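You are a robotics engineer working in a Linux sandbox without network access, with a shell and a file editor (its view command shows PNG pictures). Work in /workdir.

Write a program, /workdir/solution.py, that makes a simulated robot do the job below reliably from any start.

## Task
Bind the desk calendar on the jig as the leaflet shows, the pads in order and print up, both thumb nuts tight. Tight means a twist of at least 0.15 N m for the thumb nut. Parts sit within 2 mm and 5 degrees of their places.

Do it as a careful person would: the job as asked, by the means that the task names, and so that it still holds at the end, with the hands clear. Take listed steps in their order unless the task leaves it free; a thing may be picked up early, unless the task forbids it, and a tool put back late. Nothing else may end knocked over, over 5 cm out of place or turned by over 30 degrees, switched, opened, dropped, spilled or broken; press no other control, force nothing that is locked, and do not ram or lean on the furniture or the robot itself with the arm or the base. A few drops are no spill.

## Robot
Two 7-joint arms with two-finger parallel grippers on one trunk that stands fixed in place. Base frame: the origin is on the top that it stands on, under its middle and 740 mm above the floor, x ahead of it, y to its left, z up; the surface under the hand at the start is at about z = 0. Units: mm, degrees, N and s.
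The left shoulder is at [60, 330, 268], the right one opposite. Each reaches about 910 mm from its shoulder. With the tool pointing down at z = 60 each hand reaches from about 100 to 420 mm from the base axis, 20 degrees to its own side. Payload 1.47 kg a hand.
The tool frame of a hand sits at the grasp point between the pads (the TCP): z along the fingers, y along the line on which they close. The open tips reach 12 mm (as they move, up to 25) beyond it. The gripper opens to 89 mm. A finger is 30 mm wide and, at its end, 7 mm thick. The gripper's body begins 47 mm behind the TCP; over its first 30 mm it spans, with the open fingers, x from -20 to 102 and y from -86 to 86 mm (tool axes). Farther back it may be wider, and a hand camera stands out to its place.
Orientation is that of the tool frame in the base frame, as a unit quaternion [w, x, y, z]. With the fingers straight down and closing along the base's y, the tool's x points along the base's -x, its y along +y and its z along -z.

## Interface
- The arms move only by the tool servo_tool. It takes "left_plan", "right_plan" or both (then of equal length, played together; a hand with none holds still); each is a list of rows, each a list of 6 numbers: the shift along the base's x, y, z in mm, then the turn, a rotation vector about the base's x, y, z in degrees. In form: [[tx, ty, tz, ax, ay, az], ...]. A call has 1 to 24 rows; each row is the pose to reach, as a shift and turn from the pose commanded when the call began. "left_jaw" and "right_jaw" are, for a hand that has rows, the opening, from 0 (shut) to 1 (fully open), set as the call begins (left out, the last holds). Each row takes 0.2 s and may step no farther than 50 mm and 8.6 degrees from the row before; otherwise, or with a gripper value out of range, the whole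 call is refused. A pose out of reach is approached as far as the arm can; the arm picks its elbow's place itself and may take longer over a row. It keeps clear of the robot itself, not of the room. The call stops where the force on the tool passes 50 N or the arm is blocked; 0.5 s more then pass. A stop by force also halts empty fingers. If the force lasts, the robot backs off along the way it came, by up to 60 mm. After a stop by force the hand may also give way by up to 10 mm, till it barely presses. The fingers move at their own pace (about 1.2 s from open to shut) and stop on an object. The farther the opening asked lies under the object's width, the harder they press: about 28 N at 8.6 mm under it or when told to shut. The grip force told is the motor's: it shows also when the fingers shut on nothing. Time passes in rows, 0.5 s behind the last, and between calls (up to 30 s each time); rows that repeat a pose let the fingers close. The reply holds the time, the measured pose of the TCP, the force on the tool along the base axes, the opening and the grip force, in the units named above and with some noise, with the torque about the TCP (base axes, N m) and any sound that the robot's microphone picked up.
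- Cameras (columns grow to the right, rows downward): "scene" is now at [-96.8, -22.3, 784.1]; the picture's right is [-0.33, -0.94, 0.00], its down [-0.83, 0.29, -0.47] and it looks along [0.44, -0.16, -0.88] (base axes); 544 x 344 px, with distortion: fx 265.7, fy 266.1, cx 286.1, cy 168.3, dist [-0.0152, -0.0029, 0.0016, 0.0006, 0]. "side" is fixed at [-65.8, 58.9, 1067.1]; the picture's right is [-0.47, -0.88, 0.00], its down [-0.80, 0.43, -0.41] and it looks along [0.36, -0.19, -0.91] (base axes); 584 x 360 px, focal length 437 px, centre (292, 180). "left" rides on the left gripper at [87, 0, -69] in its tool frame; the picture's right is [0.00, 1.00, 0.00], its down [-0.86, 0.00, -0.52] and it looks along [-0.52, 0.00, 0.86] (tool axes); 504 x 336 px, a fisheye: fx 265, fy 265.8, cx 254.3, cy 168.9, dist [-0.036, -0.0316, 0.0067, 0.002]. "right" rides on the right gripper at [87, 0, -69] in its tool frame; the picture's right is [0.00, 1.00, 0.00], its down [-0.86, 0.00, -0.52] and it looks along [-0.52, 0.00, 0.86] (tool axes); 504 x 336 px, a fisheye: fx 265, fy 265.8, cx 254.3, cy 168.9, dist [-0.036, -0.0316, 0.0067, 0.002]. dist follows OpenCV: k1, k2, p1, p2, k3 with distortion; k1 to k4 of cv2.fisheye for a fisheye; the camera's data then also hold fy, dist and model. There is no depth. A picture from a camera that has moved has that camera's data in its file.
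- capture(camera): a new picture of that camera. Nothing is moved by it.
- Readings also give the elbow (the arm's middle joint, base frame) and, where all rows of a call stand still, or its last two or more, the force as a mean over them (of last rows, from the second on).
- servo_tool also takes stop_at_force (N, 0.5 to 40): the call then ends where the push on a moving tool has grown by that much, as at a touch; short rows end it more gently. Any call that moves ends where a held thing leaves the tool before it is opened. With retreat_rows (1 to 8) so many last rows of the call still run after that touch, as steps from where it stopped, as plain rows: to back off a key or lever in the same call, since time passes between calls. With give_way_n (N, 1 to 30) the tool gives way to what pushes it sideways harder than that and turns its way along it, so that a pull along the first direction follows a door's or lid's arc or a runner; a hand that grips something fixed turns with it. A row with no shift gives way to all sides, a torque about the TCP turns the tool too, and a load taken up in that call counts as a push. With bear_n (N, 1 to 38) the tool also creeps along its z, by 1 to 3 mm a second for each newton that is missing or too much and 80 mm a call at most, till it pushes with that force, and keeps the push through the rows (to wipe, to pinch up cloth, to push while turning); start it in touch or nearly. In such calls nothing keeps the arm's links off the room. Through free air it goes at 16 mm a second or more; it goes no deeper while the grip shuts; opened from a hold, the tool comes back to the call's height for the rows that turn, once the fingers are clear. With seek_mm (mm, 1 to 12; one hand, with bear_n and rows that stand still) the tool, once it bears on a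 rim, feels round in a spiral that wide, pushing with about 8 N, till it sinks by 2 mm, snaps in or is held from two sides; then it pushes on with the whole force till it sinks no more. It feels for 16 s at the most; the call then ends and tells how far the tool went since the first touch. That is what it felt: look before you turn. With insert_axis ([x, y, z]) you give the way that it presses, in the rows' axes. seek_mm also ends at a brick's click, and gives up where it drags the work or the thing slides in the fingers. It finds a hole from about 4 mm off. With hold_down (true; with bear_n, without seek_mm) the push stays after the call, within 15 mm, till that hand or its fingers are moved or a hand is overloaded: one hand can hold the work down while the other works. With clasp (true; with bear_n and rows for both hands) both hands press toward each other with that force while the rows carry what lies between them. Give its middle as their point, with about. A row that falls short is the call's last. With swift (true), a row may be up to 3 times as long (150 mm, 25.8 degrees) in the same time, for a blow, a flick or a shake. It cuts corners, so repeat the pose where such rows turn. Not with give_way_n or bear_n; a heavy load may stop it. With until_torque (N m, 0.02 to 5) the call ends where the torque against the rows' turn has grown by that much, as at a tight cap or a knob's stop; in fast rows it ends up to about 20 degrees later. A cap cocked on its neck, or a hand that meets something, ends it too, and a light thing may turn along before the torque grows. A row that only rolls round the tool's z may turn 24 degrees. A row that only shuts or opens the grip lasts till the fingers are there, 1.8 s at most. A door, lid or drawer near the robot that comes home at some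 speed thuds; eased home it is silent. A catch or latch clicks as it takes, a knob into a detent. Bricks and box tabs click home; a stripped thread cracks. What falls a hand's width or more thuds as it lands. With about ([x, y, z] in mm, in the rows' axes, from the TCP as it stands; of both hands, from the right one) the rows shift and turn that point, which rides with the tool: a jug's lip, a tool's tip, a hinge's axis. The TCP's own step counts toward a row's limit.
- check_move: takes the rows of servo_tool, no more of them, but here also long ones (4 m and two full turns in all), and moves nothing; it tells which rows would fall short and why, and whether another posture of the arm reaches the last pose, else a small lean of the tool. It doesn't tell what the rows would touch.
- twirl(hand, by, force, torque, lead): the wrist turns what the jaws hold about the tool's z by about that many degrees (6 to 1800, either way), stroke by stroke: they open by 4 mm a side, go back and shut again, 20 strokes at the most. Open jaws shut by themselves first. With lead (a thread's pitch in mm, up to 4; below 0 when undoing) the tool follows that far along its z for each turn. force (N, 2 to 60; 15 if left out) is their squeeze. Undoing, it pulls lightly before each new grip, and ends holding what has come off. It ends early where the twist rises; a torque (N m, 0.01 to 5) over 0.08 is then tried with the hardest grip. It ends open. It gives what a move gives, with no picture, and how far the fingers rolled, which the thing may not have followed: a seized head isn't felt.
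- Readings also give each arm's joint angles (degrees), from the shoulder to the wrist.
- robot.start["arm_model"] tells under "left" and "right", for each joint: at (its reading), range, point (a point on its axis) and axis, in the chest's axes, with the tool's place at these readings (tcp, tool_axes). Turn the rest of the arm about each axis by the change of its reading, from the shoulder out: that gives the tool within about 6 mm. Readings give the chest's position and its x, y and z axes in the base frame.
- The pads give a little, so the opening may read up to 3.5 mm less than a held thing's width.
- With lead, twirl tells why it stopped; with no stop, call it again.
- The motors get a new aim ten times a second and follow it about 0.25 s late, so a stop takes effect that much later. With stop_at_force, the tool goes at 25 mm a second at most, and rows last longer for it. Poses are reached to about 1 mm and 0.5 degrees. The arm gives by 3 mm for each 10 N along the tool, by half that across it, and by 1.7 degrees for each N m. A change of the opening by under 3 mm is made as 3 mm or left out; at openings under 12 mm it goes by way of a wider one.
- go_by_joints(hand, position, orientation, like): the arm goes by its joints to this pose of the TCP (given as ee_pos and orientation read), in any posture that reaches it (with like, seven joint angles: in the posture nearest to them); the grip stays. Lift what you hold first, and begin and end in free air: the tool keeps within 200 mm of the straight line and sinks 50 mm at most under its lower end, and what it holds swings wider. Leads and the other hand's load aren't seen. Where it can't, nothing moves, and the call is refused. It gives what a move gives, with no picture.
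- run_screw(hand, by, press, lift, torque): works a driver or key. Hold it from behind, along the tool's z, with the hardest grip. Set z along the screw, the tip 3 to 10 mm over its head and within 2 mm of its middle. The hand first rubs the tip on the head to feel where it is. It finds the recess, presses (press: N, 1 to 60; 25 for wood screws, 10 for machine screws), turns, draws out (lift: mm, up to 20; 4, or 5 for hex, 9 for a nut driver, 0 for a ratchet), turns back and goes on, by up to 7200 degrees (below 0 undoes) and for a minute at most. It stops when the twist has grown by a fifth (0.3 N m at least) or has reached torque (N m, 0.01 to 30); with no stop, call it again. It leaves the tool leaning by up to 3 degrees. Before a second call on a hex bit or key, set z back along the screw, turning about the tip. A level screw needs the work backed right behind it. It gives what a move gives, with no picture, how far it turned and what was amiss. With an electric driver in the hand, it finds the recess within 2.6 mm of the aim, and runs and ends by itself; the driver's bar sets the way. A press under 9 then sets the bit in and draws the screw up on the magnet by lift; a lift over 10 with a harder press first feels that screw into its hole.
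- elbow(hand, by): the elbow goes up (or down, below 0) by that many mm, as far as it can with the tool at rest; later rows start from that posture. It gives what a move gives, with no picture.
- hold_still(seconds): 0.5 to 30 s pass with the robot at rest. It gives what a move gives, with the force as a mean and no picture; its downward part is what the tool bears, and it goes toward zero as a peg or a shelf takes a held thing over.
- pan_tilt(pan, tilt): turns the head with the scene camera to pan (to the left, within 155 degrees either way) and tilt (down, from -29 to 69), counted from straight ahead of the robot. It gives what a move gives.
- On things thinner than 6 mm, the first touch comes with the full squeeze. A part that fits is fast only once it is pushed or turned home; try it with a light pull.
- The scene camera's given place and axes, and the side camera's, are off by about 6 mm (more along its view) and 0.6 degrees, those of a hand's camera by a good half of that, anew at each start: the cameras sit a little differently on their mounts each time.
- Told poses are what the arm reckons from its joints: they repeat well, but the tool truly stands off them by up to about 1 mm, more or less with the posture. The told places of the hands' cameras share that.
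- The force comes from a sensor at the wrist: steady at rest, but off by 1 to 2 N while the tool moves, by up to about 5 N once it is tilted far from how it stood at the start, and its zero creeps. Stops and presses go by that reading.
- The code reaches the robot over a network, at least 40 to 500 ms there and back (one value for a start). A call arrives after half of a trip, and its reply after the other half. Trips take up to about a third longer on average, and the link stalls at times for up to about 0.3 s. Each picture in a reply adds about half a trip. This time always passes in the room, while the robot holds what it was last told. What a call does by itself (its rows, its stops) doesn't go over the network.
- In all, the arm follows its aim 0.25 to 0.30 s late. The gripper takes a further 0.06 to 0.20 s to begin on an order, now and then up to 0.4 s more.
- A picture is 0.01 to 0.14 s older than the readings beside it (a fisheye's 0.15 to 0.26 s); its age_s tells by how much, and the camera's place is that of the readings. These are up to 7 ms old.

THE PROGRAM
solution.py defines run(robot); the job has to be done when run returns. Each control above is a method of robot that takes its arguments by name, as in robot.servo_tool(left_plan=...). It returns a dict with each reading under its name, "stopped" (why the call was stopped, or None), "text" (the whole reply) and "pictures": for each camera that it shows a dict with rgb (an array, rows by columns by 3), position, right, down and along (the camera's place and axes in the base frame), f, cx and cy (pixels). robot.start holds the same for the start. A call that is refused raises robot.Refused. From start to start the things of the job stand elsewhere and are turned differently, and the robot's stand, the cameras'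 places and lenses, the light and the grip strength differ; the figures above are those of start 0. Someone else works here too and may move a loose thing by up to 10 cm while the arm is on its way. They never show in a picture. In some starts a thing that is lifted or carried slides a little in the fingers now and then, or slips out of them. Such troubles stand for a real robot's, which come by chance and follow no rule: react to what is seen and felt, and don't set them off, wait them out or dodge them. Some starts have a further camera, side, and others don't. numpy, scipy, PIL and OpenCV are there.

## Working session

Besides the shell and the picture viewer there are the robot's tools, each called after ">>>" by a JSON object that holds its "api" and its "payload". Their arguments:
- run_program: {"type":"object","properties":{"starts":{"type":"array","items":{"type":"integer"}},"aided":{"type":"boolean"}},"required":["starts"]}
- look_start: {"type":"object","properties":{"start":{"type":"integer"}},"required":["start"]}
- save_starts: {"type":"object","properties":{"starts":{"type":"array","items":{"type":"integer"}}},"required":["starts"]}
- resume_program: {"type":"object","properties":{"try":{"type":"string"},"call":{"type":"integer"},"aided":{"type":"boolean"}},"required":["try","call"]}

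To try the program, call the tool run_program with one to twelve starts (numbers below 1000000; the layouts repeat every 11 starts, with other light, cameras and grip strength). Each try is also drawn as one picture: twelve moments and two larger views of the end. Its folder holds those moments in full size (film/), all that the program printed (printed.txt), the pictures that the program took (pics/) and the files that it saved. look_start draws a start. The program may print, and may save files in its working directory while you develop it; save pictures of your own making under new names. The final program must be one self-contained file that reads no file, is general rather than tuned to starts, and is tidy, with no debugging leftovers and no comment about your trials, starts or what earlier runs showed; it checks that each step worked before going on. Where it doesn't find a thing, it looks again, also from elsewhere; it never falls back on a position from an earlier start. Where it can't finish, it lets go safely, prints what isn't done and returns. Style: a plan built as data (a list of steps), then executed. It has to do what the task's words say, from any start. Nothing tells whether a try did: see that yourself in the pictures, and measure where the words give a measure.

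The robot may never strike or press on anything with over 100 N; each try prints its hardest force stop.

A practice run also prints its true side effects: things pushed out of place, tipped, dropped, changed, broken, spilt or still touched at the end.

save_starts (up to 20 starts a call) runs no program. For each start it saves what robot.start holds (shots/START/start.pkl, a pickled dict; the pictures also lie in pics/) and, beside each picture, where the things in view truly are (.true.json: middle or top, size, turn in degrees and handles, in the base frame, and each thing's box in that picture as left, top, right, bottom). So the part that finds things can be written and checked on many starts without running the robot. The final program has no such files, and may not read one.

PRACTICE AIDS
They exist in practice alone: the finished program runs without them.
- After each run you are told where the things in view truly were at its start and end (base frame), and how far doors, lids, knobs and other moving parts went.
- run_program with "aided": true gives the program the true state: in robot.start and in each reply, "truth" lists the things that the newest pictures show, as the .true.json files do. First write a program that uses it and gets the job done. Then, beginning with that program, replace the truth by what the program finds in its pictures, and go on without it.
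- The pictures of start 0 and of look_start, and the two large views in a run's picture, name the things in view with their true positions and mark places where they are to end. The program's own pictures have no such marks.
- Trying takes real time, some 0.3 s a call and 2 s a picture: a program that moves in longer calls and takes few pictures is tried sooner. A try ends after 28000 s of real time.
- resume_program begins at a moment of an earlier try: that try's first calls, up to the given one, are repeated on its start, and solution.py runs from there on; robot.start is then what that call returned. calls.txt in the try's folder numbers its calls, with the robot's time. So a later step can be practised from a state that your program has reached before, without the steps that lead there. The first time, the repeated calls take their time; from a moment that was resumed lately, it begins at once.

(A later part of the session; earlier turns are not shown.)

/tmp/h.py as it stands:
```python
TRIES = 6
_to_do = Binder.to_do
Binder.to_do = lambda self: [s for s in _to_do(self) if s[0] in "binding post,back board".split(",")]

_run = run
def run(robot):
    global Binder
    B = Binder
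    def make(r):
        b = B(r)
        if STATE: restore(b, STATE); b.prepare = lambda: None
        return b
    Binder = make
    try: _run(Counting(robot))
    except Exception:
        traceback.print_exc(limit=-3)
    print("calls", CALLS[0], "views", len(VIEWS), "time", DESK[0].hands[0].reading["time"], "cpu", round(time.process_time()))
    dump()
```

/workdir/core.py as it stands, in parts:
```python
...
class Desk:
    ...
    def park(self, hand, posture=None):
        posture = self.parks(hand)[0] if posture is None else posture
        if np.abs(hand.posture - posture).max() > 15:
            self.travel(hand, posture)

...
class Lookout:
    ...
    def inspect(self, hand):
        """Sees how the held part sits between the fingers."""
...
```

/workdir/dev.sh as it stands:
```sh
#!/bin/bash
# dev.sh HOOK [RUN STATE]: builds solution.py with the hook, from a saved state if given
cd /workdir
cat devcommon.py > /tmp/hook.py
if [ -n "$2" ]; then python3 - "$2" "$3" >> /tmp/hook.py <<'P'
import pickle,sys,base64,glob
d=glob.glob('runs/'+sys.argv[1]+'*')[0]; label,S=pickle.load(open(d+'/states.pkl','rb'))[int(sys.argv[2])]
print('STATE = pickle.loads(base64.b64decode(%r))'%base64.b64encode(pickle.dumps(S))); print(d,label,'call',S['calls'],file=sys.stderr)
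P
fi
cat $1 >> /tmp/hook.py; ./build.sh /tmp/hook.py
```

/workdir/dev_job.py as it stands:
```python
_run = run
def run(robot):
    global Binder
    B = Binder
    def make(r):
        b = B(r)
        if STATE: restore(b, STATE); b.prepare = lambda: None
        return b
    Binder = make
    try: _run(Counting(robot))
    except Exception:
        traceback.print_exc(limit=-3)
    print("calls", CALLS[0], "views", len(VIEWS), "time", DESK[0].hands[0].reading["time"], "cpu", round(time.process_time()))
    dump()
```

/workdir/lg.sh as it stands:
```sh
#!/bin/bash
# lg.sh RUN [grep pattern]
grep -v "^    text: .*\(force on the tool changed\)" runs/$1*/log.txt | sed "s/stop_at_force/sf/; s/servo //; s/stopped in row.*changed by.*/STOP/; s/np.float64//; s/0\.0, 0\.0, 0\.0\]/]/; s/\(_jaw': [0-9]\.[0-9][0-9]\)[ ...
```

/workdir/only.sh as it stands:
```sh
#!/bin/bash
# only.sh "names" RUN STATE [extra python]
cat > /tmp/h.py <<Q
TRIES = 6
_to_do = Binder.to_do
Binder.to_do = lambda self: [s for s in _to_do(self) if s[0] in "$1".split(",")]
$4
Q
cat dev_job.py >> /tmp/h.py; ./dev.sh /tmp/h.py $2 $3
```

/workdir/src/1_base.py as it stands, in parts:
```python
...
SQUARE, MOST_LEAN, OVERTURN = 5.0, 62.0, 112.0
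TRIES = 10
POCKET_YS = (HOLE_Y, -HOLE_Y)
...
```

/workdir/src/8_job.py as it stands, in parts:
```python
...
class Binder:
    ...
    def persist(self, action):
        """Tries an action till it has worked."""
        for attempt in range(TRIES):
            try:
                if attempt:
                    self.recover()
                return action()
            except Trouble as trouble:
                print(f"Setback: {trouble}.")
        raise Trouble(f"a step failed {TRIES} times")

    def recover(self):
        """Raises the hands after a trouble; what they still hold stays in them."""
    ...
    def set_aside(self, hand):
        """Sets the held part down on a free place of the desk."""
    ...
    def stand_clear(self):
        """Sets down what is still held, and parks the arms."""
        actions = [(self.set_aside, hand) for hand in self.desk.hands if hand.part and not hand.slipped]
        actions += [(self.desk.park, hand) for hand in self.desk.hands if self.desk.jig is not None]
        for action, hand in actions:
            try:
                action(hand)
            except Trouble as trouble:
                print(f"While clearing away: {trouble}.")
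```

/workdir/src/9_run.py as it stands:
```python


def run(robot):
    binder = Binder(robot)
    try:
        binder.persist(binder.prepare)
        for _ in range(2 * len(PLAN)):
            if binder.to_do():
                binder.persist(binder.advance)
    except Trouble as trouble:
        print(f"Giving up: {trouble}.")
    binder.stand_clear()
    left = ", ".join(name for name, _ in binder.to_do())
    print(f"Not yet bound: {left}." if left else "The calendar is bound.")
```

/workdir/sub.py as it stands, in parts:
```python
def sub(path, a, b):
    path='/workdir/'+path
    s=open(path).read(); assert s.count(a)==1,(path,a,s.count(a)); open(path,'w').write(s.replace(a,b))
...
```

```bash
cd /workdir && ./lg.sh 035_start133 "." 170 | sed -n 1,175p
```

```text
===== 0 ('advance', 'back board', None) call 136 cpu 0 wall 1
137 228s go_by r   -> (286.5 -174.2 220.0 | 0.0 0.0 89.8) F [-0.1, 0.1, 0.3] M [0.0, -0.01, -0.01] o 46.7 
138 hold_still {'seconds': 0.5} view 0
139 232s r (7, [0.0, 0.0, 0.0, ]) {'right_jaw': 1.0} -> (286.5 -174.3 219.8 | 0.0 0.0 89.8) F [-0.1, 0.0, 0.3] M [-0.01, 0.0, -0.01] o 88.7 
140 capture {'camera': 'right'} view 0
141 236s go_by r   -> (286.9 -174.3 139.5 | 0.1 -0.1 -134.8) F [0.2, 0.0, 0.4] M [-0.02, 0.05, -0.01] o 88.7 
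142 hold_still {'seconds': 0.5} view 1
143 capture {'camera': 'right'} view 1
    fit in_seat back board (284.5 -172.6 30.6 | -1.2 -0.7 -0.1) d [ 1.99  1.99  0.62 -1.19 -0.73  0.04] shown 1.00 sup 0.54 open 0.46 miss 0.82
    fit in_seat back board (284.3 -173.2 29.8 | 0.9 2.0 -0.2) d [ 1.79  1.39 -0.2   0.93  2.01 -0.07] shown 1.00 sup 0.61 open 0.41 miss 0.77
    seen back board (262.5 -172.9 30.0 | 0.0 0.0 1.9) grain 1.05 sup 0.96
!!! TROUBLE a post has been knocked out of its pocket
===== 1 ('advance', 'binding post', 0) call 143 cpu 8 wall 20
144 245s r (2, [0.0, 0.0, 10.3, ])  -> (286.5 -174.7 150.6 | 0.1 -0.0 -134.9) F [0.4, -0.1, 0.1] M [0.0, 0.06, -0.01] o 88.7 
145 246s go_by r   -> (286.4 -174.7 219.8 | 0.1 -0.0 -134.9) F [0.3, -0.1, 0.4] M [0.0, 0.05, -0.01] o 88.7 
146 hold_still {'seconds': 0.5} view 2
147 capture {'camera': 'right'} view 2
148 251s go_by r   -> (286.7 -174.7 140.2 | 0.1 0.1 90.0) F [0.2, -0.4, 0.4] M [0.04, 0.04, -0.01] o 88.7 
149 hold_still {'seconds': 0.5} view 3
150 capture {'camera': 'right'} view 3
    seen binding post (310.9 -218.7 39.5 | -180.0 40.6 175.9) grain 1.04 sup 0.98
    seen binding post (310.7 -129.2 39.4 | -179.8 42.4 -172.5) grain 0.96 sup 0.98
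    choose back board (262.5 -172.9 30.0 | 0.0 0.0 1.9) ('right', (0.5), '(262.5 -172.9 49.1 | 0.0 -0.0 91.9)', [-19.0, -31.0, 25.0, 142.0, 14.0, 66.0, -12.0])
151 256s r (2, [0.0, 0.0, 10.1, ])  -> (286.5 -174.7 149.8 | 0.0 0.2 90.1) F [0.1, -0.1, 0.1] M [0.0, 0.01, 0.0] o 88.7 
152 257s go_by r   -> (262.6 -172.5 149.9 | 0.0 0.2 91.9) F [0.4, -0.1, 0.3] M [0.0, 0.07, -0.01] o 88.7 
153 hold_still {'seconds': 0.5} view 4
154 capture {'camera': 'right'} view 4
    seen back board (262.4 -173.2 30.0 | 0.0 0.0 1.8) grain 0.80 sup 0.94
155 265s r (5, [-0.4, -0.7, -65.9, 0.1, -0.1, -0.1]) {'right_jaw': 0.79} -> (261.8 -173.6 83.6 | 0.1 0.1 91.8) F [0.1, -0.1, 0.3] M [0.0, 0.03, -0.01] o 70.9 
156 capture {'camera': 'right'} view 5
    seen thumb nut (151.5 -280.0 -0.1 | 0.0 0.0 -3.4) grain 0.73 sup 1.00
    seen thumb nut (398.8 -282.7 -0.1 | 0.0 0.0 -9.9) grain 0.78 sup 1.00
    seen back board (262.2 -173.7 29.9 | 0.0 0.0 1.8) grain 0.58 sup 0.91
157 271s r (2, [0.4, -0.1, -9.7, 0.1, -0.1, 0.0])  -> (262.1 -174.1 74.5 | -0.4 -0.2 91.9) F [0.2, 0.1, 0.3] M [-0.04, 0.03, 0.0] o 70.9 
158 273s r (8, [0.1, 0.4, -25.6, -0.2, 0.4, -0.1]) {'sf': 6.0} -> (262.5 -173.3 48.6 | 0.3 0.2 91.9) F [0.2, 0.1, 0.5] M [-0.01, 0.03, 0.0] o 70.9 
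159 275s r (5, [0.0, 0.0, 0.0, ]) {'right_jaw': 0.52} -> (264.8 -172.3 51.9 | -0.3 0.0 91.7) F [2.6, -1.0, 6.3] M [-0.05, -0.13, -0.07] o 56.0 
160 277s r (6, [0.0, 0.0, 25.0, ])  -> (262.9 -173.3 73.9 | 0.2 0.2 91.9) F [0.3, 0.0, 0.0] M [-0.02, 0.06, -0.01] o 56.0 
161 capture {'camera': 'right'} view 6
    fit inspect back board (262.8 -174.4 51.6 | -0.1 0.2 2.1) d [ 2.76  0.4  -0.35  0.17 -0.32  0.01] shown 0.84 sup 0.82 open 0.95 miss 0.38
162 278s r (2, [0.0, 0.0, 1.1, ])  -> (262.9 -173.2 74.7 | 0.2 0.2 91.9) F [0.4, 0.1, 0.1] M [-0.03, 0.05, 0.0] o 56.0 
163 282s r (16, [-33.9, 213.2, -19.7, 0.3, -0.1, 89.7])  -> (228.5 40.0 55.3 | -0.2 0.0 -178.6) F [0.5, 0.1, -0.1] M [-0.04, 0.08, -0.01] o 56.0 
164 283s r (3, [0.5, -0.0, -23.0, -0.2, -0.2, 0.3])  -> (228.6 40.0 32.0 | 0.3 -0.1 -178.2) F [0.0, 0.2, 0.2] M [-0.05, 0.0, -0.01] o 56.0 
165 286s r (14, [0.0, 0.0, -18.0, ]) {'sf': 3.0} -> (229.1 40.1 22.2 | 0.3 -0.1 -178.1) F [-0.3, -0.2, 0.6] M [0.02, 0.02, 0.02] o 56.0 STOP
166 288s r (5, [0.0, 0.0, 0.0, ]) {'right_jaw': 0.79} -> (229.2 40.1 22.2 | 0.3 -0.1 -178.1) F [0.1, 0.0, -0.1] M [-0.02, 0.01, 0.0] o 71.2 
167 290s r (7, [0.0, 0.0, 45.0, ])  -> (229.2 39.7 67.0 | 0.2 -0.1 -178.1) F [0.0, -0.2, -0.5] M [0.02, 0.0, -0.01] o 71.2 
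    choose binding post (310.9 -218.7 39.5 | -180.0 40.6 175.9) None
    choose binding post (310.9 -218.7 39.5 | -180.0 40.6 175.9) ('left', (0.21), '(340.9 -220.9 37.3 | -0.0 15.0 -4.1)', [-45.0, -28.0, 0.0, 143.0, -0.0, 65.0, 0.0])
168 291s r (5, [0.0, 0.0, 83.0, ])  -> (228.7 39.6 150.0 | 0.2 -0.1 -178.1) F [0.3, 0.2, -0.1] M [-0.05, 0.04, -0.01] o 71.2 
169 294s go_by r   -> (293.1 -563.8 230.4 | 0.1 0.0 135.0) F [0.1, -0.1, 0.2] M [0.0, 0.03, -0.01] o 71.2 
170 hold_still {'seconds': 0.5} view 7
171 299s go_by l   -> (386.0 -79.3 332.6 | -1.4 1.5 -4.9) F [0.0, 0.2, -0.5] M [-0.04, 0.0, 0.01] o 20.7 
172 300s go_by l   -> (341.3 -221.1 150.2 | 0.0 14.9 -4.0) F [-0.1, -0.3, -0.5] M [0.03, -0.01, 0.01] o 20.7 
173 hold_still {'seconds': 0.5} view 7
174 capture {'camera': 'left'} view 7
    fit locate binding post (309.2 -220.8 39.2 | -179.9 43.0 177.5) d [-1.75 -2.12 -0.25 -0.17 -2.33  1.57] shown 1.00 sup 0.86 open 0.00 miss 0.53
    seen binding post (309.2 -220.8 39.2 | -179.9 43.0 177.5) grain 0.75 sup 0.86
175 303s l (5, [-1.8, -1.1, -76.6, -0.3, -2.3, 1.4]) {'left_jaw': 0.23} -> (339.5 -222.1 73.5 | -0.1 12.9 -2.8) F [-0.1, -0.1, -0.5] M [0.0, -0.01, 0.02] o 20.7 
176 capture {'camera': 'left'} view 8
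    fit locate binding post (308.9 -221.1 38.0 | -179.9 45.1 178.4) d [-0.29 -0.27 -1.2  -0.09 -2.1   0.88] shown 1.00 sup 0.51 open 0.00 miss 0.81
!!! TROUBLE the binding post is no longer where it was
177 306s l (10, [0.0, 0.0, 76.5, ])  -> (339.6 -222.4 149.9 | -0.1 12.9 -2.8) F [0.0, -0.1, -0.5] M [0.01, 0.01, 0.0] o 20.7 
===== 2 ('advance', 'binding post', 0) call 177 cpu 23 wall 137
178 307s go_by l   -> (286.7 -174.7 220.9 | 0.1 -0.1 -0.0) F [0.1, -0.3, -0.2] M [0.02, 0.0, 0.0] o 20.7 
179 hold_still {'seconds': 0.5} view 9
180 312s l (9, [0.0, 0.0, 0.0, ]) {'left_jaw': 1.0} -> (286.8 -174.7 220.1 | 0.1 -0.1 -0.0) F [-0.1, -0.1, -0.3] M [0.0, -0.02, 0.01] o 88.3 
181 capture {'camera': 'left'} view 9
182 316s go_by l   -> (286.7 -175.3 140.1 | -0.1 -0.0 135.0) F [0.0, 0.0, -0.3] M [-0.01, -0.01, 0.01] o 88.3 
183 hold_still {'seconds': 0.5} view 10
184 capture {'camera': 'left'} view 10
    seen binding post (306.3 -219.1 46.3 | 180.0 25.0 163.0) grain 1.00 sup 0.96
    seen binding post (306.3 -131.2 46.5 | 180.0 25.0 -155.3) grain 1.00 sup 1.00
    choose binding post (306.3 -131.2 46.5 | 180.0 25.0 -155.3) None
    choose binding post (306.3 -131.2 46.5 | 180.0 25.0 -155.3) None
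===== 3 ('drag',) call 184 cpu 30 wall 158
185 324s l (2, [0.0, 0.0, 9.9, ])  -> (286.7 -174.7 150.2 | -0.1 -0.0 135.0) F [0.1, 0.2, -0.5] M [-0.04, 0.02, 0.01] o 88.3 
186 328s go_by l   -> (315.8 -127.3 149.8 | -0.1 -0.1 0.1) F [0.0, 0.1, -0.5] M [-0.03, 0.01, 0.01] o 88.3 
187 hold_still {'seconds': 0.5} view 11
188 capture {'camera': 'left'} view 11
    fit locate binding post (306.9 -130.6 45.7 | -179.9 23.3 -161.5) d [ 0.61  0.57 -0.81 -0.69  1.51 -6.26] shown 0.97 sup 0.92 open 0.00 miss 0.32
    seen binding post (306.9 -130.6 45.7 | -179.9 23.3 -161.5) grain 0.70 sup 0.92
189 331s l (4, [1.8, 0.4, -50.0, -0.6, 1.6, -6.5]) {'left_jaw': 0.0} -> (318.0 -127.0 99.8 | -0.5 1.6 -6.4) F [0.0, 0.1, -0.6] M [-0.04, -0.01, 0.01] o 0.0 
190 336s l (24, [0.0, 0.0, -34.1, ]) {'sf': 3.0} -> (317.7 -127.2 66.3 | -0.5 1.5 -6.5) F [-0.6, 0.6, 2.0] M [-0.04, 0.02, 0.01] o 0.0 
191 337s l (6, [0.3, 0.2, -6.5, 0.0, 0.1, 0.1]) {'sf': 3.0} -> (317.7 -127.1 66.4 | -0.5 1.6 -6.5) F [-0.2, 0.7, 1.0] M [-0.02, 0.0, 0.01] o 0.0 STOP
192 340s l (12, [53.1, -14.2, 0.0, ]) {'bear_n': 4} -> (370.6 -141.2 51.1 | -0.5 1.5 -6.5) F [-0.2, 0.2, -0.4] M [-0.06, -0.03, 0.02] o 0.0 
193 343s l (10, [0.0, 0.0, 98.9, ])  -> (370.0 -141.0 149.9 | -0.5 1.5 -6.5) F [-0.1, 0.3, -0.6] M [-0.05, -0.01, 0.01] o 0.0 
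194 344s go_by l   -> (307.0 -130.5 220.1 | -0.2 0.0 0.1) F [-0.2, 0.1, -0.5] M [-0.03, -0.03, 0.01] o 0.0 
195 hold_still {'seconds': 0.5} view 12
196 349s l (11, [0.0, 0.0, 0.0, ]) {'left_jaw': 1.0} -> (307.2 -130.9 219.9 | -0.1 0.1 -0.0) F [-0.1, 0.2, -0.5] M [-0.04, -0.02, 0.01] o 88.7 
197 capture {'camera': 'left'} view 12
    seen binding post (309.4 -132.8 39.8 | -179.8 42.3 -171.5) grain 0.98 sup 1.00
    choose binding post (306.3 -219.1 46.3 | 180.0 25.0 163.0) None
    choose binding post (306.3 -219.1 46.3 | 180.0 25.0 163.0) None
===== 4 ('drag',) call 197 cpu 34 wall 215
198 356s go_by l   -> (316.9 -222.9 150.3 | 0.1 -0.1 90.3) F [0.0, 0.2, -0.6] M [-0.04, -0.02, 0.01] o 88.7 
199 hold_still {'seconds': 0.5} view 13
200 capture {'camera': 'left'} view 13
    fit locate binding post (309.2 -222.8 45.9 | -178.0 35.6 -178.4) d [  2.89  -3.7   -0.35  -3.17 -10.37  17.53] shown 1.00 sup 0.37 open 0.00 miss 1.06
!!! TROUBLE the binding post is no longer where it was
===== 5 ('advance', 'binding post', 0) call 200 cpu 35 wall 226
201 359s go_by l   -> (286.4 -175.2 220.0 | 0.2 -0.0 90.2) F [-0.2, 0.1, -0.6] M [-0.01, -0.03, 0.01] o 88.7 
202 hold_still {'seconds': 0.5} view 14
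203 capture {'camera': 'left'} view 14
204 364s go_by l   -> (286.4 -174.8 139.5 | -0.3 -0.0 -135.0) F [0.0, 0.1, -0.4] M [-0.03, -0.01, 0.02] o 88.7 
205 hold_still {'seconds': 0.5} view 15
206 capture {'camera': 'left'} view 15
    seen binding post (310.2 -133.9 39.6 | 180.0 41.9 -171.9) grain 1.05 sup 0.95
    seen binding post (310.3 -221.7 39.5 | 180.0 42.1 178.4) grain 0.94 sup 0.90
    choose binding post (310.2 -133.9 39.6 | 180.0 41.9 -171.9) None
    choose binding post (310.2 -133.9 39.6 | 180.0 41.9 -171.9) ('left', (-0.0), '(340.3 -129.5 37.7 | 0.0 15.0 8.2)', [-45.0, -28.0, 0.0, 143.0, -0.0, 65.0, 0.0])
207 369s l (2, [0.0, 0.0, 10.3, ])  -> (287.1 -175.5 150.7 | -0.3 -0.0 -135.1) F [-0.2, 0.2, -0.5] M [-0.04, -0.03, 0.01] o 88.7 
208 375s go_by l   -> (340.1 -130.1 149.6 | 0.1 14.7 8.6) F [-0.1, 0.1, -0.4] M [-0.02, -0.01, 0.01] o 88.7 
209 hold_still {'seconds': 0.5} view 16
210 capture {'camera': 'left'} view 16
    fit locate binding post (309.4 -133.0 38.0 | 180.0 43.6 -171.9) d [-0.83  0.9  -1.54  0.24 -1.7  -0.04] shown 1.00 sup 1.00 open 0.00 miss 0.27
    seen binding post (309.4 -133.0 38.0 | 180.0 43.6 -171.9) grain 0.75 sup 1.00
211 378s l (5, [-0.4, 1.6, -77.5, 0.2, -1.4, -0.4]) {'left_jaw': 0.23} -> (339.5 -128.3 72.5 | 0.0 13.6 7.9) F [0.0, 0.0, -0.3] M [-0.02, -0.01, 0.01] o 20.7 
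212 capture {'camera': 'left'} view 17
    fit locate binding post (309.6 -133.0 36.3 | 180.0 44.4 -172.1) d [ 0.26 -0.04 -1.68  0.11 -0.76 -0.19] shown 1.00 sup 0.99 open 0.00 miss 0.31
    seen binding post (309.6 -133.0 36.3 | 180.0 44.4 -172.1) grain 0.47 sup 0.99
213 379s l (3, [0.3, -0.5, -11.7, 0.2, -1.0, 0.1])  -> (340.5 -128.3 60.9 | 0.2 12.6 8.0) F [0.0, 0.0, -0.4] M [-0.02, 0.0, 0.01] o 20.7 
214 380s l (2, [-0.7, -0.5, -0.1, -0.1, -0.1, -0.0])  -> (340.2 -129.3 60.6 | 0.2 12.6 8.0) F [0.0, 0.0, -0.3] M [-0.02, 0.01, 0.01] o 20.7 
215 381s l (2, [-0.4, 0.5, 0.2, -0.1, -0.1, -0.0])  -> (339.1 -129.1 60.8 | -0.4 12.2 7.8) F [0.0, 0.1, -0.6] M [-0.03, 0.02, 0.01] o 20.7 
216 383s l (8, [0.7, 0.3, -25.0, 0.4, 0.4, 0.0]) {'sf': 6.0} -> (340.4 -128.7 35.8 | 0.2 12.6 7.9) F [-0.1, 0.0, -0.4] M [-0.02, 0.0, 0.02] o 20.7 
217 385s l (5, [0.0, 0.0, 0.0, ]) {'left_jaw': 0.0} -> (340.4 -128.7 35.9 | 0.2 12.6 7.9) F [-0.2, 0.0, -0.3] M [-0.02, -0.01, 0.01] o 6.1 
218 387s l (6, [0.0, 0.0, 25.0, ])  -> (339.9 -127.9 60.8 | 0.2 12.6 7.9) F [0.0, 0.1, -0.5] M [-0.03, 0.01, 0.01] o 0.0 stopped in row 6 (left hand): the held thing left
    text: left joints allow a turn about the tool's z of: [90.0, -330.0] | stopped in row 6 (left hand): the held thing left the tool; the commanded pose is now the measu
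!!! TROUBLE the binding post slipped out of the fingers
219 390s l (11, [0.0, 0.0, 89.2, ])  -> (339.4 -127.7 150.1 | 0.2 12.6 7.9) F [-0.1, 0.0, -0.5] M [-0.01, -0.01, 0.0] o 0.0 
===== 6 ('advance', 'binding post', 0) call 219 cpu 39 wall 277
220 392s go_by l   -> (286.4 -174.8 220.0 | 0.1 0.0 -0.0) F [-0.1, 0.2, -0.4] M [-0.04, -0.01, 0.01] o 0.0 
221 hold_still {'seconds': 0.5} view 18
222 398s l (11, [0.0, 0.0, 0.0, ]) {'left_jaw': 1.0} -> (286.1 -174.8 219.9 | 0.1 0.0 -0.0) F [-0.2, 0.1, -0.4] M [-0.03, -0.04, 0.02] o 88.7 
223 capture {'camera': 'left'} view 18
224 402s go_by l   -> (287.0 -174.4 140.1 | 0.1 -0.3 135.1) F [0.0, -0.1, -0.6] M [0.02, 0.0, 0.02] o 88.7 
225 hold_still {'seconds': 0.5} view 19
226 capture {'camera': 'left'} view 19
    seen binding post (306.4 -219.2 46.2 | -180.0 25.0 159.0) grain 1.00 sup 0.93
    seen binding post (308.2 -134.2 39.7 | 180.0 43.6 -170.6) grain 1.02 sup 1.00
    choose binding post (306.4 -219.2 46.2 | -180.0 25.0 159.0) None
    choose binding post (306.4 -219.2 46.2 | -180.0 25.0 159.0) None
===== 7 ('drag',) call 226 cpu 46 wall 297
227 411s l (2, [0.0, 0.0, 9.9, ])  -> (286.5 -173.9 149.9 | 0.1 -0.2 135.0) F [-0.1, 0.0, -0.6] M [-0.01, -0.03, 0.01] o 88.7 
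228 412s go_by l   -> (316.3 -222.9 150.0 | 0.1 -0.1 -179.9) F [-0.2, 0.0, -0.3] M [-0.02, -0.02, 0.02] o 88.7 
229 hold_still {'seconds': 0.5} view 20
230 capture {'camera': 'left'} view 20
    fit locate binding post (305.6 -220.4 45.9 | -178.8 30.7 179.5) d [-0.73 -1.23 -0.37 -2.1  -5.46 19.95] shown 1.00 sup 0.68 open 0.00 miss 0.65
    seen binding post (305.6 -220.4 45.9 | -178.8 30.7 179.5) grain 0.73 sup 0.68
231 415s l (4, [-2.9, 2.7, -48.9, -1.9, -5.5, 20.1]) {'left_jaw': 0.0} -> (313.3 -219.9 101.0 | 2.8 5.0 -159.8) F [0.0, 0.1, -0.4] M [-0.03, -0.02, 0.02] o 6.8 
232 420s l (24, [0.0, 0.0, -34.1, ]) {'sf': 3.0} -> (313.5 -220.7 67.5 | 2.9 5.0 -159.9) F [-0.1, 0.1, -0.1] M [-0.05, -0.04, 0.02] o 0.0 
233 422s l (6, [-0.2, 0.8, -6.5, 0.1, 0.0, 0.1]) {'sf': 3.0} -> (313.5 -220.7 67.5 | 2.9 5.0 -159.9) F [-0.4, 0.3, 0.3] M [-0.03, -0.03, 0.02] o 0.0 STOP
234 424s l (12, [53.1, 14.2, 0.0, ]) {'bear_n': 4} -> (367.6 -206.4 53.8 | 2.9 5.0 -159.9) F [-0.1, 0.1, -0.3] M [-0.02, -0.02, 0.02] o 0.0 
235 427s l (10, [0.0, 0.0, 96.2, ])  -> (367.8 -206.4 150.8 | 2.9 5.0 -159.9) F [-0.2, 0.1, -0.5] M [-0.03, -0.03, 0.01] o 0.0 
236 428s go_by l   -> (305.0 -220.6 219.7 | 0.1 0.2 -180.0) F [-0.4, -0.1, -0.5] M [0.0, -0.05, 0.01] o 0.0 
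237 hold_still {'seconds': 0.5} view 21
238 433s l (11, [0.0, 0.0, 0.0, ]) {'left_jaw': 1.0} -> (305.6 -220.4 220.3 | 0.0 0.1 -179.9) F [-0.2, 0.0, -0.5] M [-0.01, -0.03, 0.01] o 88.7 
239 capture {'camera': 'left'} view 21
    seen binding post (310.5 -133.8 39.4 | 180.0 41.9 -170.7) grain 1.03 sup 0.96
    seen binding post (311.1 -220.3 39.6 | 179.9 41.9 177.3) grain 0.98 sup 0.96
    choose binding post (310.5 -133.8 39.4 | 180.0 41.9 -170.7) None
    choose binding post (310.5 -133.8 39.4 | 180.0 41.9 -170.7) ('left', (-0.0), '(340.6 -128.8 37.5 | 0.0 15.0 9.4)', [-45.0, -28.0, 0.0, 143.0, -0.0, 65.0, 0.0])
240 441s go_by l   -> (340.4 -128.8 149.9 | 0.1 15.0 9.4) F [-0.4, -0.2, -0.8] M [0.02, -0.02, 0.01] o 88.7 
241 hold_still {'seconds': 0.5} view 22
242 capture {'camera': 'left'} view 22
    fit locate binding post (309.2 -133.3 38.8 | 180.0 43.0 -170.3) d [-1.31  0.47 -0.61  0.18 -1.09  0.37] shown 1.00 sup 0.86 open 0.00 miss 0.50
    seen binding post (309.2 -133.3 38.8 | 180.0 43.0 -170.3) grain 0.75 sup 0.86
243 444s l (5, [-1.3, 0.6, -77.6, 0.1, -1.1, 0.2]) {'left_jaw': 0.23} -> (339.3 -128.3 72.8 | -0.1 14.0 9.5) F [-0.1, -0.2, -0.3] M [0.02, 0.0, 0.01] o 20.7 
244 capture {'camera': 'left'} view 23
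    fit locate binding post (309.3 -133.3 38.1 | 180.0 44.2 -170.0) d [ 0.05 -0.01 -0.71  0.2  -1.17  0.32] shown 1.00 sup 0.62 open 0.00 miss 0.65
    seen binding post (309.3 -133.3 38.1 | 180.0 44.2 -170.0) grain 0.47 sup 0.62
245 445s l (3, [0.0, 0.3, -10.4, 0.3, -1.2, 0.5])  -> (339.3 -127.5 62.0 | 0.1 12.8 10.1) F [-0.2, -0.1, -0.3] M [0.0, -0.01, 0.01] o 20.7 
246 446s l (2, [0.0, -0.5, 0.4, -0.1, -0.1, 0.0])  -> (339.4 -128.7 62.1 | 0.1 12.8 10.1) F [-0.3, -0.2, -0.4] M [0.02, -0.02, 0.01] o 20.7 
247 447s l (2, [-0.1, 0.7, 0.3, -0.1, -0.1, 0.0])  -> (339.4 -127.6 63.0 | -0.1 12.3 10.0) F [-0.2, -0.2, -0.4] M [0.01, -0.02, 0.01] o 20.7 
248 449s l (8, [-0.1, -0.4, -25.6, 0.0, 0.4, -0.0]) {'sf': 6.0} -> (339.3 -128.6 37.1 | 0.1 12.8 10.1) F [-0.1, 0.1, -0.3] M [-0.03, 0.0, 0.02] o 20.7 
249 451s l (5, [0.0, 0.0, 0.0, ]) {'left_jaw': 0.0} -> (339.3 -128.6 37.0 | 0.1 12.8 10.1) F [-0.1, 0.0, -0.4] M [-0.02, -0.01, 0.02] o 6.1 
250 453s l (6, [0.0, 0.0, 25.0, ])  -> (338.9 -128.1 61.8 | 0.1 12.8 10.1) F [0.0, 0.0, -0.6] M [-0.01, 0.02, 0.01] o 6.1 
```

View /workdir/runs/035_start133/film.png

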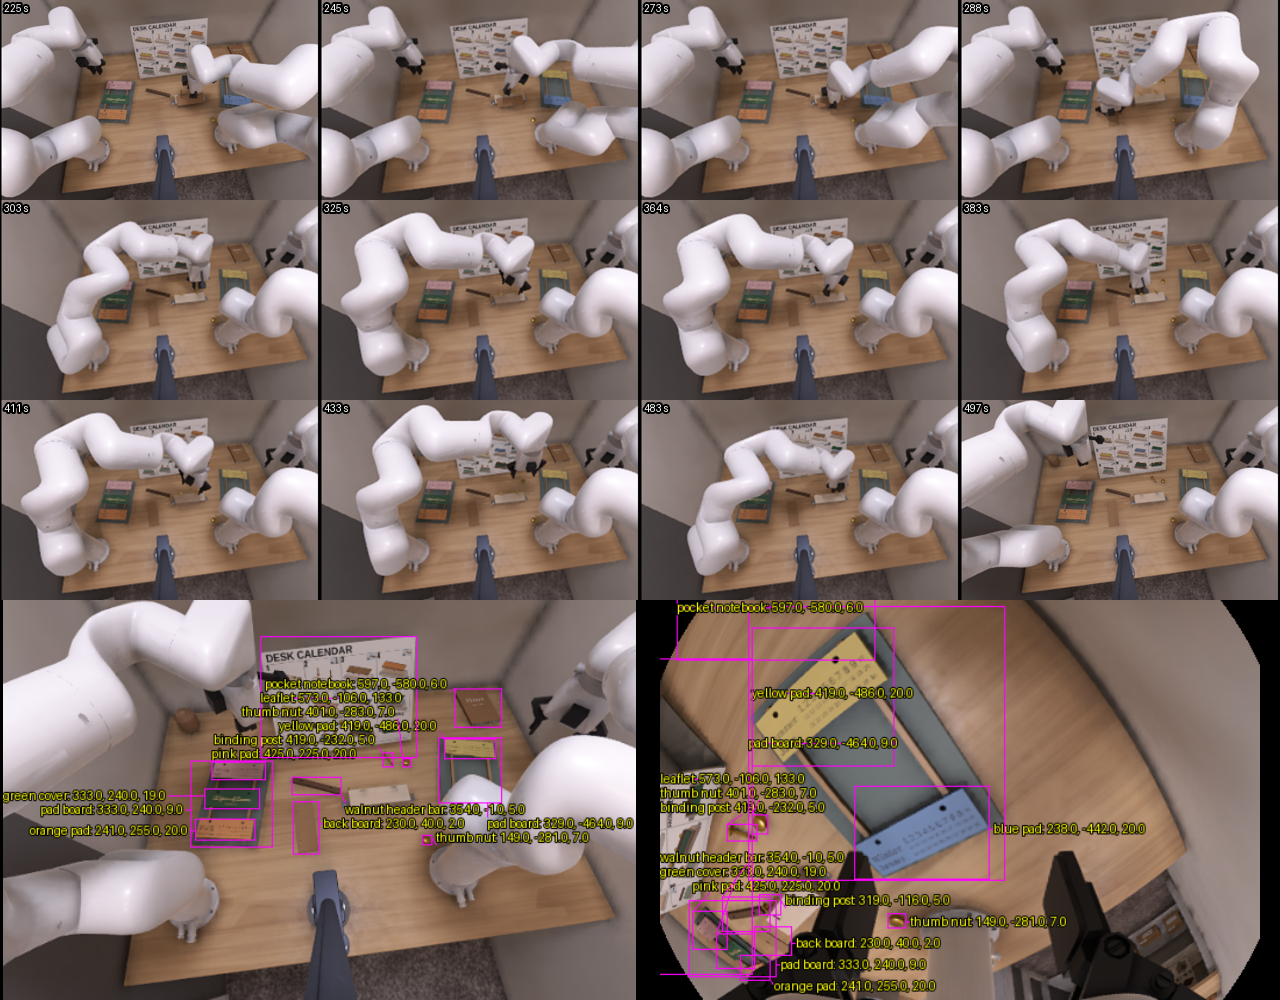

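```bash
cd /workdir && ./lg.sh 035_start133 "." 170 | sed -n 176,240p; python3 vw.py 035_start133 2 - 17 23
```

```text
251 capture {'camera': 'left'} view 24
    fit inspect binding post (308.8 -133.3 62.6 | -174.8 45.8 -160.8) d [-0.04 -0.45 -0.24 -3.18 -2.45  5.51] shown 0.43 sup 0.88 open 0.00 miss 0.41
252 454s l (2, [0.0, 0.0, 13.2, ])  -> (339.4 -127.7 75.2 | 0.1 12.8 10.1) F [0.0, -0.2, -0.4] M [0.01, 0.02, 0.0] o 0.0 stopped in row 2 (left hand): the held thing left
    text: left joints allow a turn about the tool's z of: [90.0, -320.0] | stopped in row 2 (left hand): the held thing left the tool; the commanded pose is now the measu
!!! TROUBLE the binding post slipped out of the fingers
253 457s l (10, [0.0, 0.0, 74.8, ])  -> (339.6 -127.7 149.8 | 0.1 12.8 10.1) F [-0.1, -0.1, -0.6] M [0.01, 0.01, 0.0] o 0.0 
===== 8 ('advance', 'binding post', 0) call 253 cpu 51 wall 365
254 458s go_by l   -> (286.4 -174.8 219.8 | 0.1 0.0 -0.0) F [-0.2, 0.0, -0.3] M [-0.01, 0.0, 0.02] o 0.0 
255 hold_still {'seconds': 0.5} view 25
256 463s l (11, [0.0, 0.0, 0.0, ]) {'left_jaw': 1.0} -> (286.4 -174.6 220.0 | 0.1 0.0 -0.0) F [0.0, 0.1, -0.4] M [-0.03, 0.0, 0.02] o 88.7 
257 capture {'camera': 'left'} view 25
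258 467s go_by l   -> (286.6 -174.3 139.5 | -0.0 -0.3 135.0) F [-0.1, 0.0, -0.4] M [-0.02, -0.01, 0.02] o 88.7 
259 hold_still {'seconds': 0.5} view 26
260 capture {'camera': 'left'} view 26
    seen binding post (306.6 -218.8 46.2 | -180.0 25.2 161.6) grain 1.00 sup 0.93
    seen binding post (323.8 -91.5 7.2 | 180.0 84.0 79.9) grain 0.93 sup 0.95
    seen binding post (310.4 -220.7 39.3 | 180.0 42.4 178.7) grain 0.64 sup 0.86
    choose binding post (310.4 -220.7 39.3 | 180.0 42.4 178.7) None
    choose binding post (310.4 -220.7 39.3 | 180.0 42.4 178.7) ('left', (0.02), '(334.6 -221.2 34.5 | -0.0 -0.0 178.7)', [-45.0, -28.0, 0.0, 143.0, -0.0, 65.0, 0.0])
261 474s l (2, [0.0, 0.0, 10.3, ])  -> (286.6 -174.3 150.2 | -0.0 -0.3 134.9) F [0.0, 0.1, -0.6] M [-0.01, 0.01, 0.02] o 88.7 
262 475s go_by l   -> (335.1 -221.2 150.4 | 0.1 -0.1 178.9) F [0.0, -0.1, -0.1] M [0.0, -0.01, 0.03] o 88.7 
263 hold_still {'seconds': 0.5} view 27
264 capture {'camera': 'left'} view 27
    fit locate binding post (310.3 -221.4 38.5 | 180.0 44.4 -179.7) d [-0.14 -0.75 -0.84 -0.05 -2.    1.55] shown 1.00 sup 0.89 open 0.00 miss 0.39
    seen binding post (310.3 -221.4 38.5 | 180.0 44.4 -179.7) grain 0.78 sup 0.89
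265 478s l (6, [-0.2, -0.3, -80.7, 0.1, -2.1, 1.5]) {'left_jaw': 0.23} -> (334.3 -221.9 69.1 | -0.2 2.2 -179.7) F [0.0, 0.0, -0.4] M [0.0, -0.02, 0.02] o 20.7 
266 capture {'camera': 'left'} view 28
    fit locate binding post (309.4 -220.7 37.1 | -180.0 42.2 178.6) d [-0.88  0.71 -1.38 -0.01  2.16 -1.64] shown 1.00 sup 0.95 open 0.00 miss 0.33
    seen binding post (309.4 -220.7 37.1 | -180.0 42.2 178.6) grain 0.55 sup 0.95
267 480s l (3, [-0.7, 0.6, -11.9, -0.2, 2.3, -1.7])  -> (333.5 -220.6 57.0 | 0.3 -0.1 178.7) F [-0.1, 0.0, -0.4] M [-0.01, -0.02, 0.02] o 20.7 
268 481s l (2, [0.1, -0.7, 0.2, 0.3, 0.0, -0.1])  -> (333.5 -221.3 57.5 | -0.3 -0.6 178.3) F [0.1, 0.0, -0.3] M [-0.01, 0.01, 0.03] o 20.7 
269 483s l (8, [0.1, -0.0, -25.3, -0.4, -0.4, 0.3]) {'sf': 6.0} -> (334.2 -222.1 32.0 | -0.2 -0.0 178.7) F [0.0, 0.0, -0.3] M [-0.02, 0.0, 0.02] o 20.7 
270 485s l (5, [0.0, 0.0, 0.0, ]) {'left_jaw': 0.0} -> (334.3 -222.0 32.0 | 0.3 0.0 178.7) F [-0.1, 0.1, -0.3] M [-0.02, -0.03, 0.02] o 5.5 
271 487s l (6, [0.0, 0.0, 25.0, ])  -> (334.1 -221.8 57.3 | 0.3 0.0 178.7) F [-0.1, 0.1, -0.5] M [-0.04, -0.01, 0.01] o 5.5 
272 capture {'camera': 'left'} view 29
    fit inspect binding post (309.1 -220.8 62.9 | -179.9 42.9 177.5) d [-0.11 -0.26  0.51 -0.05 -0.69 -1.17] shown 0.06 sup 0.67 open 0.00 miss 0.22
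273 489s l (5, [0.0, 0.0, 92.7, ])  -> (334.0 -221.2 150.0 | 0.1 0.2 178.7) F [-0.2, 0.0, -0.4] M [-0.01, -0.03, 0.02] o 5.5 
274 494s go_by l   -> (364.1 -181.4 150.1 | 0.4 61.0 88.5) F [-0.5, 0.6, 0.5] M [0.0, -0.04, 0.08] o 0.0 stopped (left hand): the held thing left the tool; the commanded 
    text: heard: thud | stopped (left hand): the held thing left the tool; the commanded pose is now the measured one
!!! TROUBLE the binding post slipped out of the fingers
!!! TROUBLE a step failed 6 times
275 497s go_by l   -> (366.5 138.6 286.1 | -10.0 -4.8 120.6) F [-0.1, 0.0, -0.3] M [0.0, -0.02, 0.02] o 0.0 
!!! TROUBLE the binding post slipped out of the fingers
```

View /tmp/m.png

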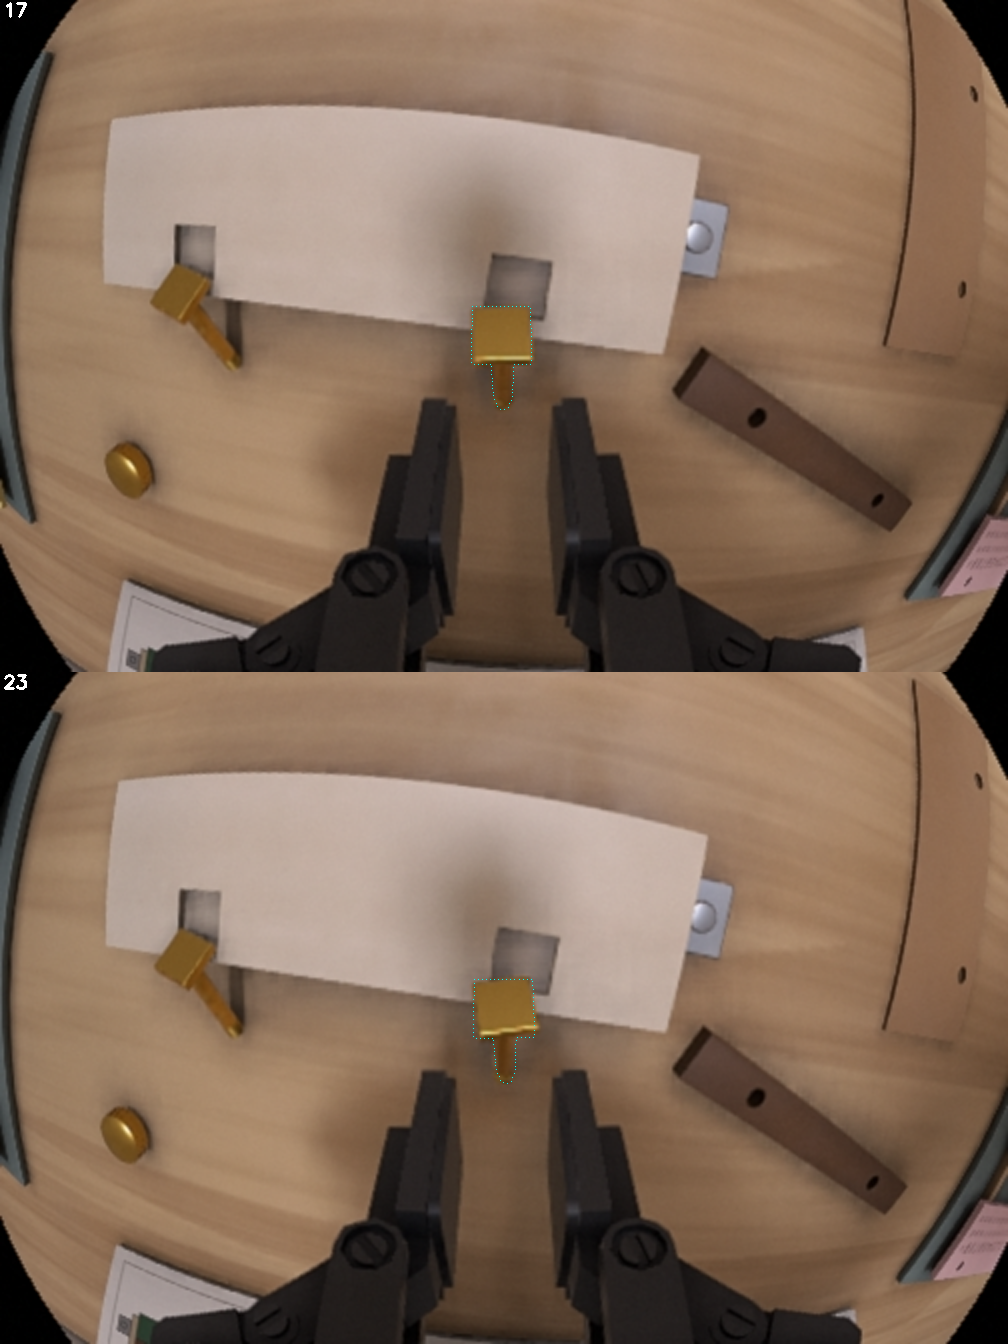

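```bash
cd /workdir && python3 - <<'P'
from sub import sub
import inspect
print(inspect.getsource(sub))
P
cat devcommon.py | head -120
```

```text
def sub(path, a, b):
    path='/workdir/'+path
    s=open(path).read(); assert s.count(a)==1,(path,a,s.count(a)); open(path,'w').write(s.replace(a,b))



# ================================================================ development hook
import pickle, time, traceback, base64, sys
import warnings; warnings.simplefilter("ignore")
np.set_printoptions(precision=2, suppress=True, linewidth=220)
LOG = open("log.txt", "w")
def log(*a): print(*a, file=LOG); LOG.flush()
def fmt(p): return "(%.1f %.1f %.1f | %.1f %.1f %.1f)" % (*p[:3, 3], *Rotation.from_matrix(p[:3, :3]).as_euler("xyz", degrees=True))
T0 = time.time()
VIEWS, DESK, STATES, CALLS, TRUTH = [], [], [], [0], [None]
class Counting:
    def __init__(self, robot): self._r = robot; self.start = robot.start; self.Refused = robot.Refused
    def __getattr__(self, name):
        f = getattr(self._r, name)
        def call(**k):
            CALLS[0] += 1
            try: r = f(**k)
            except self.Refused as e: log(CALLS[0], name, "REFUSED", e, k.get("hand"), k.get("like"), [h.posture for h in DESK[0].hands]); raise
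            side = k.get("hand") or ("left" if "left_plan" in k else "right" if "right_plan" in k else None)
            if side:
                p = shift(*r[side + "_ee_pos"]); p[:3, :3] = Rotation.from_quat(np.roll(r[side + "_orientation"], -1)).as_matrix()
                rows = k.get(side + "_plan"); rest = {a: b for a, b in k.items() if a not in (side + "_plan", "hand", "position", "orientation", "like")}
                log(CALLS[0], "%.0fs" % r["time"], name[:5], side[0], (len(rows), np.round(rows[-1], 1).tolist()) if rows else "", rest or "", "->", fmt(p @ DOWN), "F", r[side + "_force"], "M", r[side + "_moment"], "o", r[side + "_opening"], r["stopped"] or "")
                extra = [l for l in r["text"].split("\n") if not l.startswith(("left_", "right_", "time", "chest", "head pan"))]
                if name not in ("go_by_joints", "servo_tool") or r["stopped"] or "sound" in r["text"]: log("    text:", " | ".join(extra)[:400])
            else: log(CALLS[0], name, k, "view", len(VIEWS))
            if name == "twirl" and "fingers rolled" not in r:
                log("    KEYS:", [k for k in r if not k.startswith(("left_", "right_"))]); r["fingers rolled"] = float(re.search(r"rolled: (\S+)", r["text"])[1])
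            if r.get("truth"): TRUTH[:] = [r["truth"]]
            return r
        return call
_view_init = View.__init__
def _init(self, picture, robot_balls, leaflet=None, mount=(0.0,) * 6):
    _view_init(self, picture, robot_balls, leaflet, mount)
    self.number = len(VIEWS)
    VIEWS.append(dict(picture=picture, balls=robot_balls, leaflet=leaflet, mount=np.array(mount), call=CALLS[0], truth=TRUTH[0], postures=[h.posture for h in DESK[0].hands], fits=[], parts=[(p.name, p.pose, p.step) for p in DESK[0].parts],
                      hands=[(h.side, h.pose, h.opening, h.jig, h.part and h.part.name, h.grip) for h in DESK[0].hands]))
View.__init__ = _init
_desk_init = Desk.__init__
def _dinit(self, robot):
    _desk_init(self, robot); DESK.append(self)
Desk.__init__ = _dinit
_fit = fit
def fit(view, name, pose, freedom, reach, *a, **k):
    s = _fit(view, name, pose, freedom, reach, *a, **k)
    who = sys._getframe(1).f_code.co_name
    if who not in ("<listcomp>", "<genexpr>", "find_flat", "made_out", "rested", "calibration"):
        log("    fit", who, name, fmt(s.pose), "d", difference(pose, s.pose), "shown %.2f sup %.2f open %.2f miss %.2f" % (s.shown, s.support, s.openings, s.miss))
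        VIEWS[view.number]["fits"].append((name, s.pose))
    return s
_update = Part.update
def _upd(self, seen):
    _update(self, seen); log("    seen", self.name, fmt(self.pose), "grain %.2f sup %.2f" % (seen.grain, seen.support))
    VIEWS[-1]["fits"].append((self.name, self.pose))
Part.update = _upd
_choose = choose
def choose(desk, part, *a, **k):
    c = _choose(desk, part, *a, **k)
    log("    choose", part.name, fmt(part.pose), c and (c.hand.side, round(c.merit, 2), fmt(part.pose @ c.grip @ DOWN), c.idle.round().tolist()))
    return c
_trouble_init = Trouble.__init__
def _tinit(self, *a): _trouble_init(self, *a); log("!!! TROUBLE", *a)
Trouble.__init__ = _tinit
def state_of(binder):
    d = binder.desk
    return dict(calls=CALLS[0], jig=d.jig, leaflet=d.leaflet, racks=d.racks.copy(), lifted=set(d.lifted), leads=list(binder.eyes.leads), parts=[dict(vars(p)) for p in d.parts],
                hands=[(h.mount, h.jig, d.parts.index(h.part) if h.part in d.parts else None, h.grip) for h in d.hands])
def restore(binder, S):
    d = binder.desk; d.jig, d.leaflet, d.racks = S["jig"], S["leaflet"], S["racks"]; CALLS[0] = S["calls"]; d.lifted = S.get("lifted", set())
    binder.eyes.leads = list(S.get("leads", [np.array([283., -178, 0])] if len(S["parts"]) < 11 else []))
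    d.parts = [Part(**p) for p in S["parts"]]
    for h, (m, j, i, g) in zip(d.hands, S["hands"]): h.mount, h.jig, h.grip, h.part, h.sure = m, j, g, None if i is None else d.parts[i], True
def mark(binder, label):
    log("=====", len(STATES), label, "call", CALLS[0], "cpu %.0f" % time.process_time(), "wall %.0f" % (time.time() - T0)); STATES.append((label, pickle.loads(pickle.dumps(state_of(binder)))))
def marking(method):
    f = getattr(Binder, method)
    def g(self, *a, **k):
        mark(self, (method,) + (self.to_do()[0] if method == "advance" else ()) + tuple(x for x in a if isinstance(x, (str, int)) or x is None)); return f(self, *a, **k)
    setattr(Binder, method, g)
for m in ("advance", "set_post", "start_nut", "thread", "drag"): marking(m)
def dump():
    pickle.dump(dict(views=VIEWS, mounts={h.side: h.mount for h in DESK[0].hands}, jigs={h.side: h.jig for h in DESK[0].hands}), open("views.pkl", "wb"))
    pickle.dump(STATES, open("states.pkl", "wb"))
STATE = None
```

```bash
cd /workdir && python3 - <<'P'
from sub import sub
sub('src/8_job.py','''        actions = [(self.set_aside, hand) for hand in self.desk.hands if hand.part and not hand.slipped]
        actions += [(self.desk.park, hand) for hand in self.desk.hands if self.desk.jig is not None]
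        for action, hand in actions:
            try:
                action(hand)
            except Trouble as trouble:
                print(f"While clearing away: {trouble}.")
''','''        self.recover()
        for hand in self.desk.hands:
            if hand.part:
                self.set_aside(hand)
        for hand in self.desk.hands if self.desk.jig is not None else ():
            self.desk.park(hand)
''')
sub('src/9_run.py','''    binder.stand_clear()
''','''    try:
        binder.persist(binder.stand_clear)
    except Trouble as trouble:
        print(f"The arms are not parked: {trouble}.")
''')
sub('src/1_base.py','TRIES = 10','TRIES = 14')
P
./only.sh "binding post" 032_start134 5
```

```text
runs/032_start134 ('bind', 'binding post', 1) call 172
```

>>> {"api": "resume_program", "payload": {"try": "032_start134", "call": 172, "aided": true}}

```text
start 134: the program ran to its end; ended at 344 s after 36 calls; force stops 0; side effects: none; picture: runs/036_start134/film.png
truly, at the start (base frame, mm): back board middle [334.0, -465.0, 19.0], turned -92.0 degrees; orange pad middle [283.0, 225.0, 20.0], turned -86.0 degrees; yellow pad middle [427.0, -468.0, 20.0], turned -92.0 degrees; pink pad middle [469.0, 238.0, 20.0], turned -86.0 degrees; blue pad middle [241.0, -461.0, 20.0], turned -92.0 degrees; green cover middle [376.0, 231.0, 19.0], turned -86.0 degrees; walnut header bar middle [359.0, -304.0, 5.0], turned -166.0 degrees; binding post middle [323.0, -157.0, 25.0], turned -25.0 degrees; binding post middle [315.0, -49.0, 25.0], turned -147.0 degrees; thumb nut middle [406.0, 25.0, 7.0], turned -109.0 degrees; thumb nut middle [209.0, -195.0, 7.0], turned 102.0 degrees; pad board middle [334.0, -465.0, 9.0], turned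 -92.0 degrees; leaflet middle [589.0, -154.0, 133.0], turned -90.0 degrees; pad board middle [376.0, 231.0, 9.0], turned -86.0 degrees
truly, at the end (base frame, mm): back board middle [334.0, -465.0, 19.0], turned -92.0 degrees; orange pad middle [283.0, 225.0, 20.0], turned -86.0 degrees; yellow pad middle [427.0, -468.0, 20.0], turned -92.0 degrees; pink pad middle [469.0, 238.0, 20.0], turned -86.0 degrees; blue pad middle [241.0, -461.0, 20.0], turned -92.0 degrees; green cover middle [376.0, 231.0, 19.0], turned -86.0 degrees; walnut header bar middle [359.0, -304.0, 5.0], turned -166.0 degrees; binding post middle [300.0, -220.0, 51.0], turned -1.0 degrees; binding post middle [300.0, -130.0, 51.0], turned 180.0 degrees; thumb nut middle [406.0, 25.0, 7.0], turned -109.0 degrees; thumb nut middle [209.0, -195.0, 7.0], turned 102.0 degrees; pad board middle [376.0, 231.0, 9.0], turned -86.0 degrees; pad board middle [334.0, -465.0, 9.0], turned -92.0 degrees; twine ball middle [627.0, 390.0, 37.0], turned -86.0 degrees; pocket notebook middle [597.0, -580.0, 6.0], turned -86.0 degrees
The calendar is bound.
calls 208 views 8 time 343.6 cpu 5
```

```bash
cd /workdir && ./only.sh "green cover" 032_start132 16
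```

```text
runs/032_start132 ('bind', 'green cover', None) call 276
```

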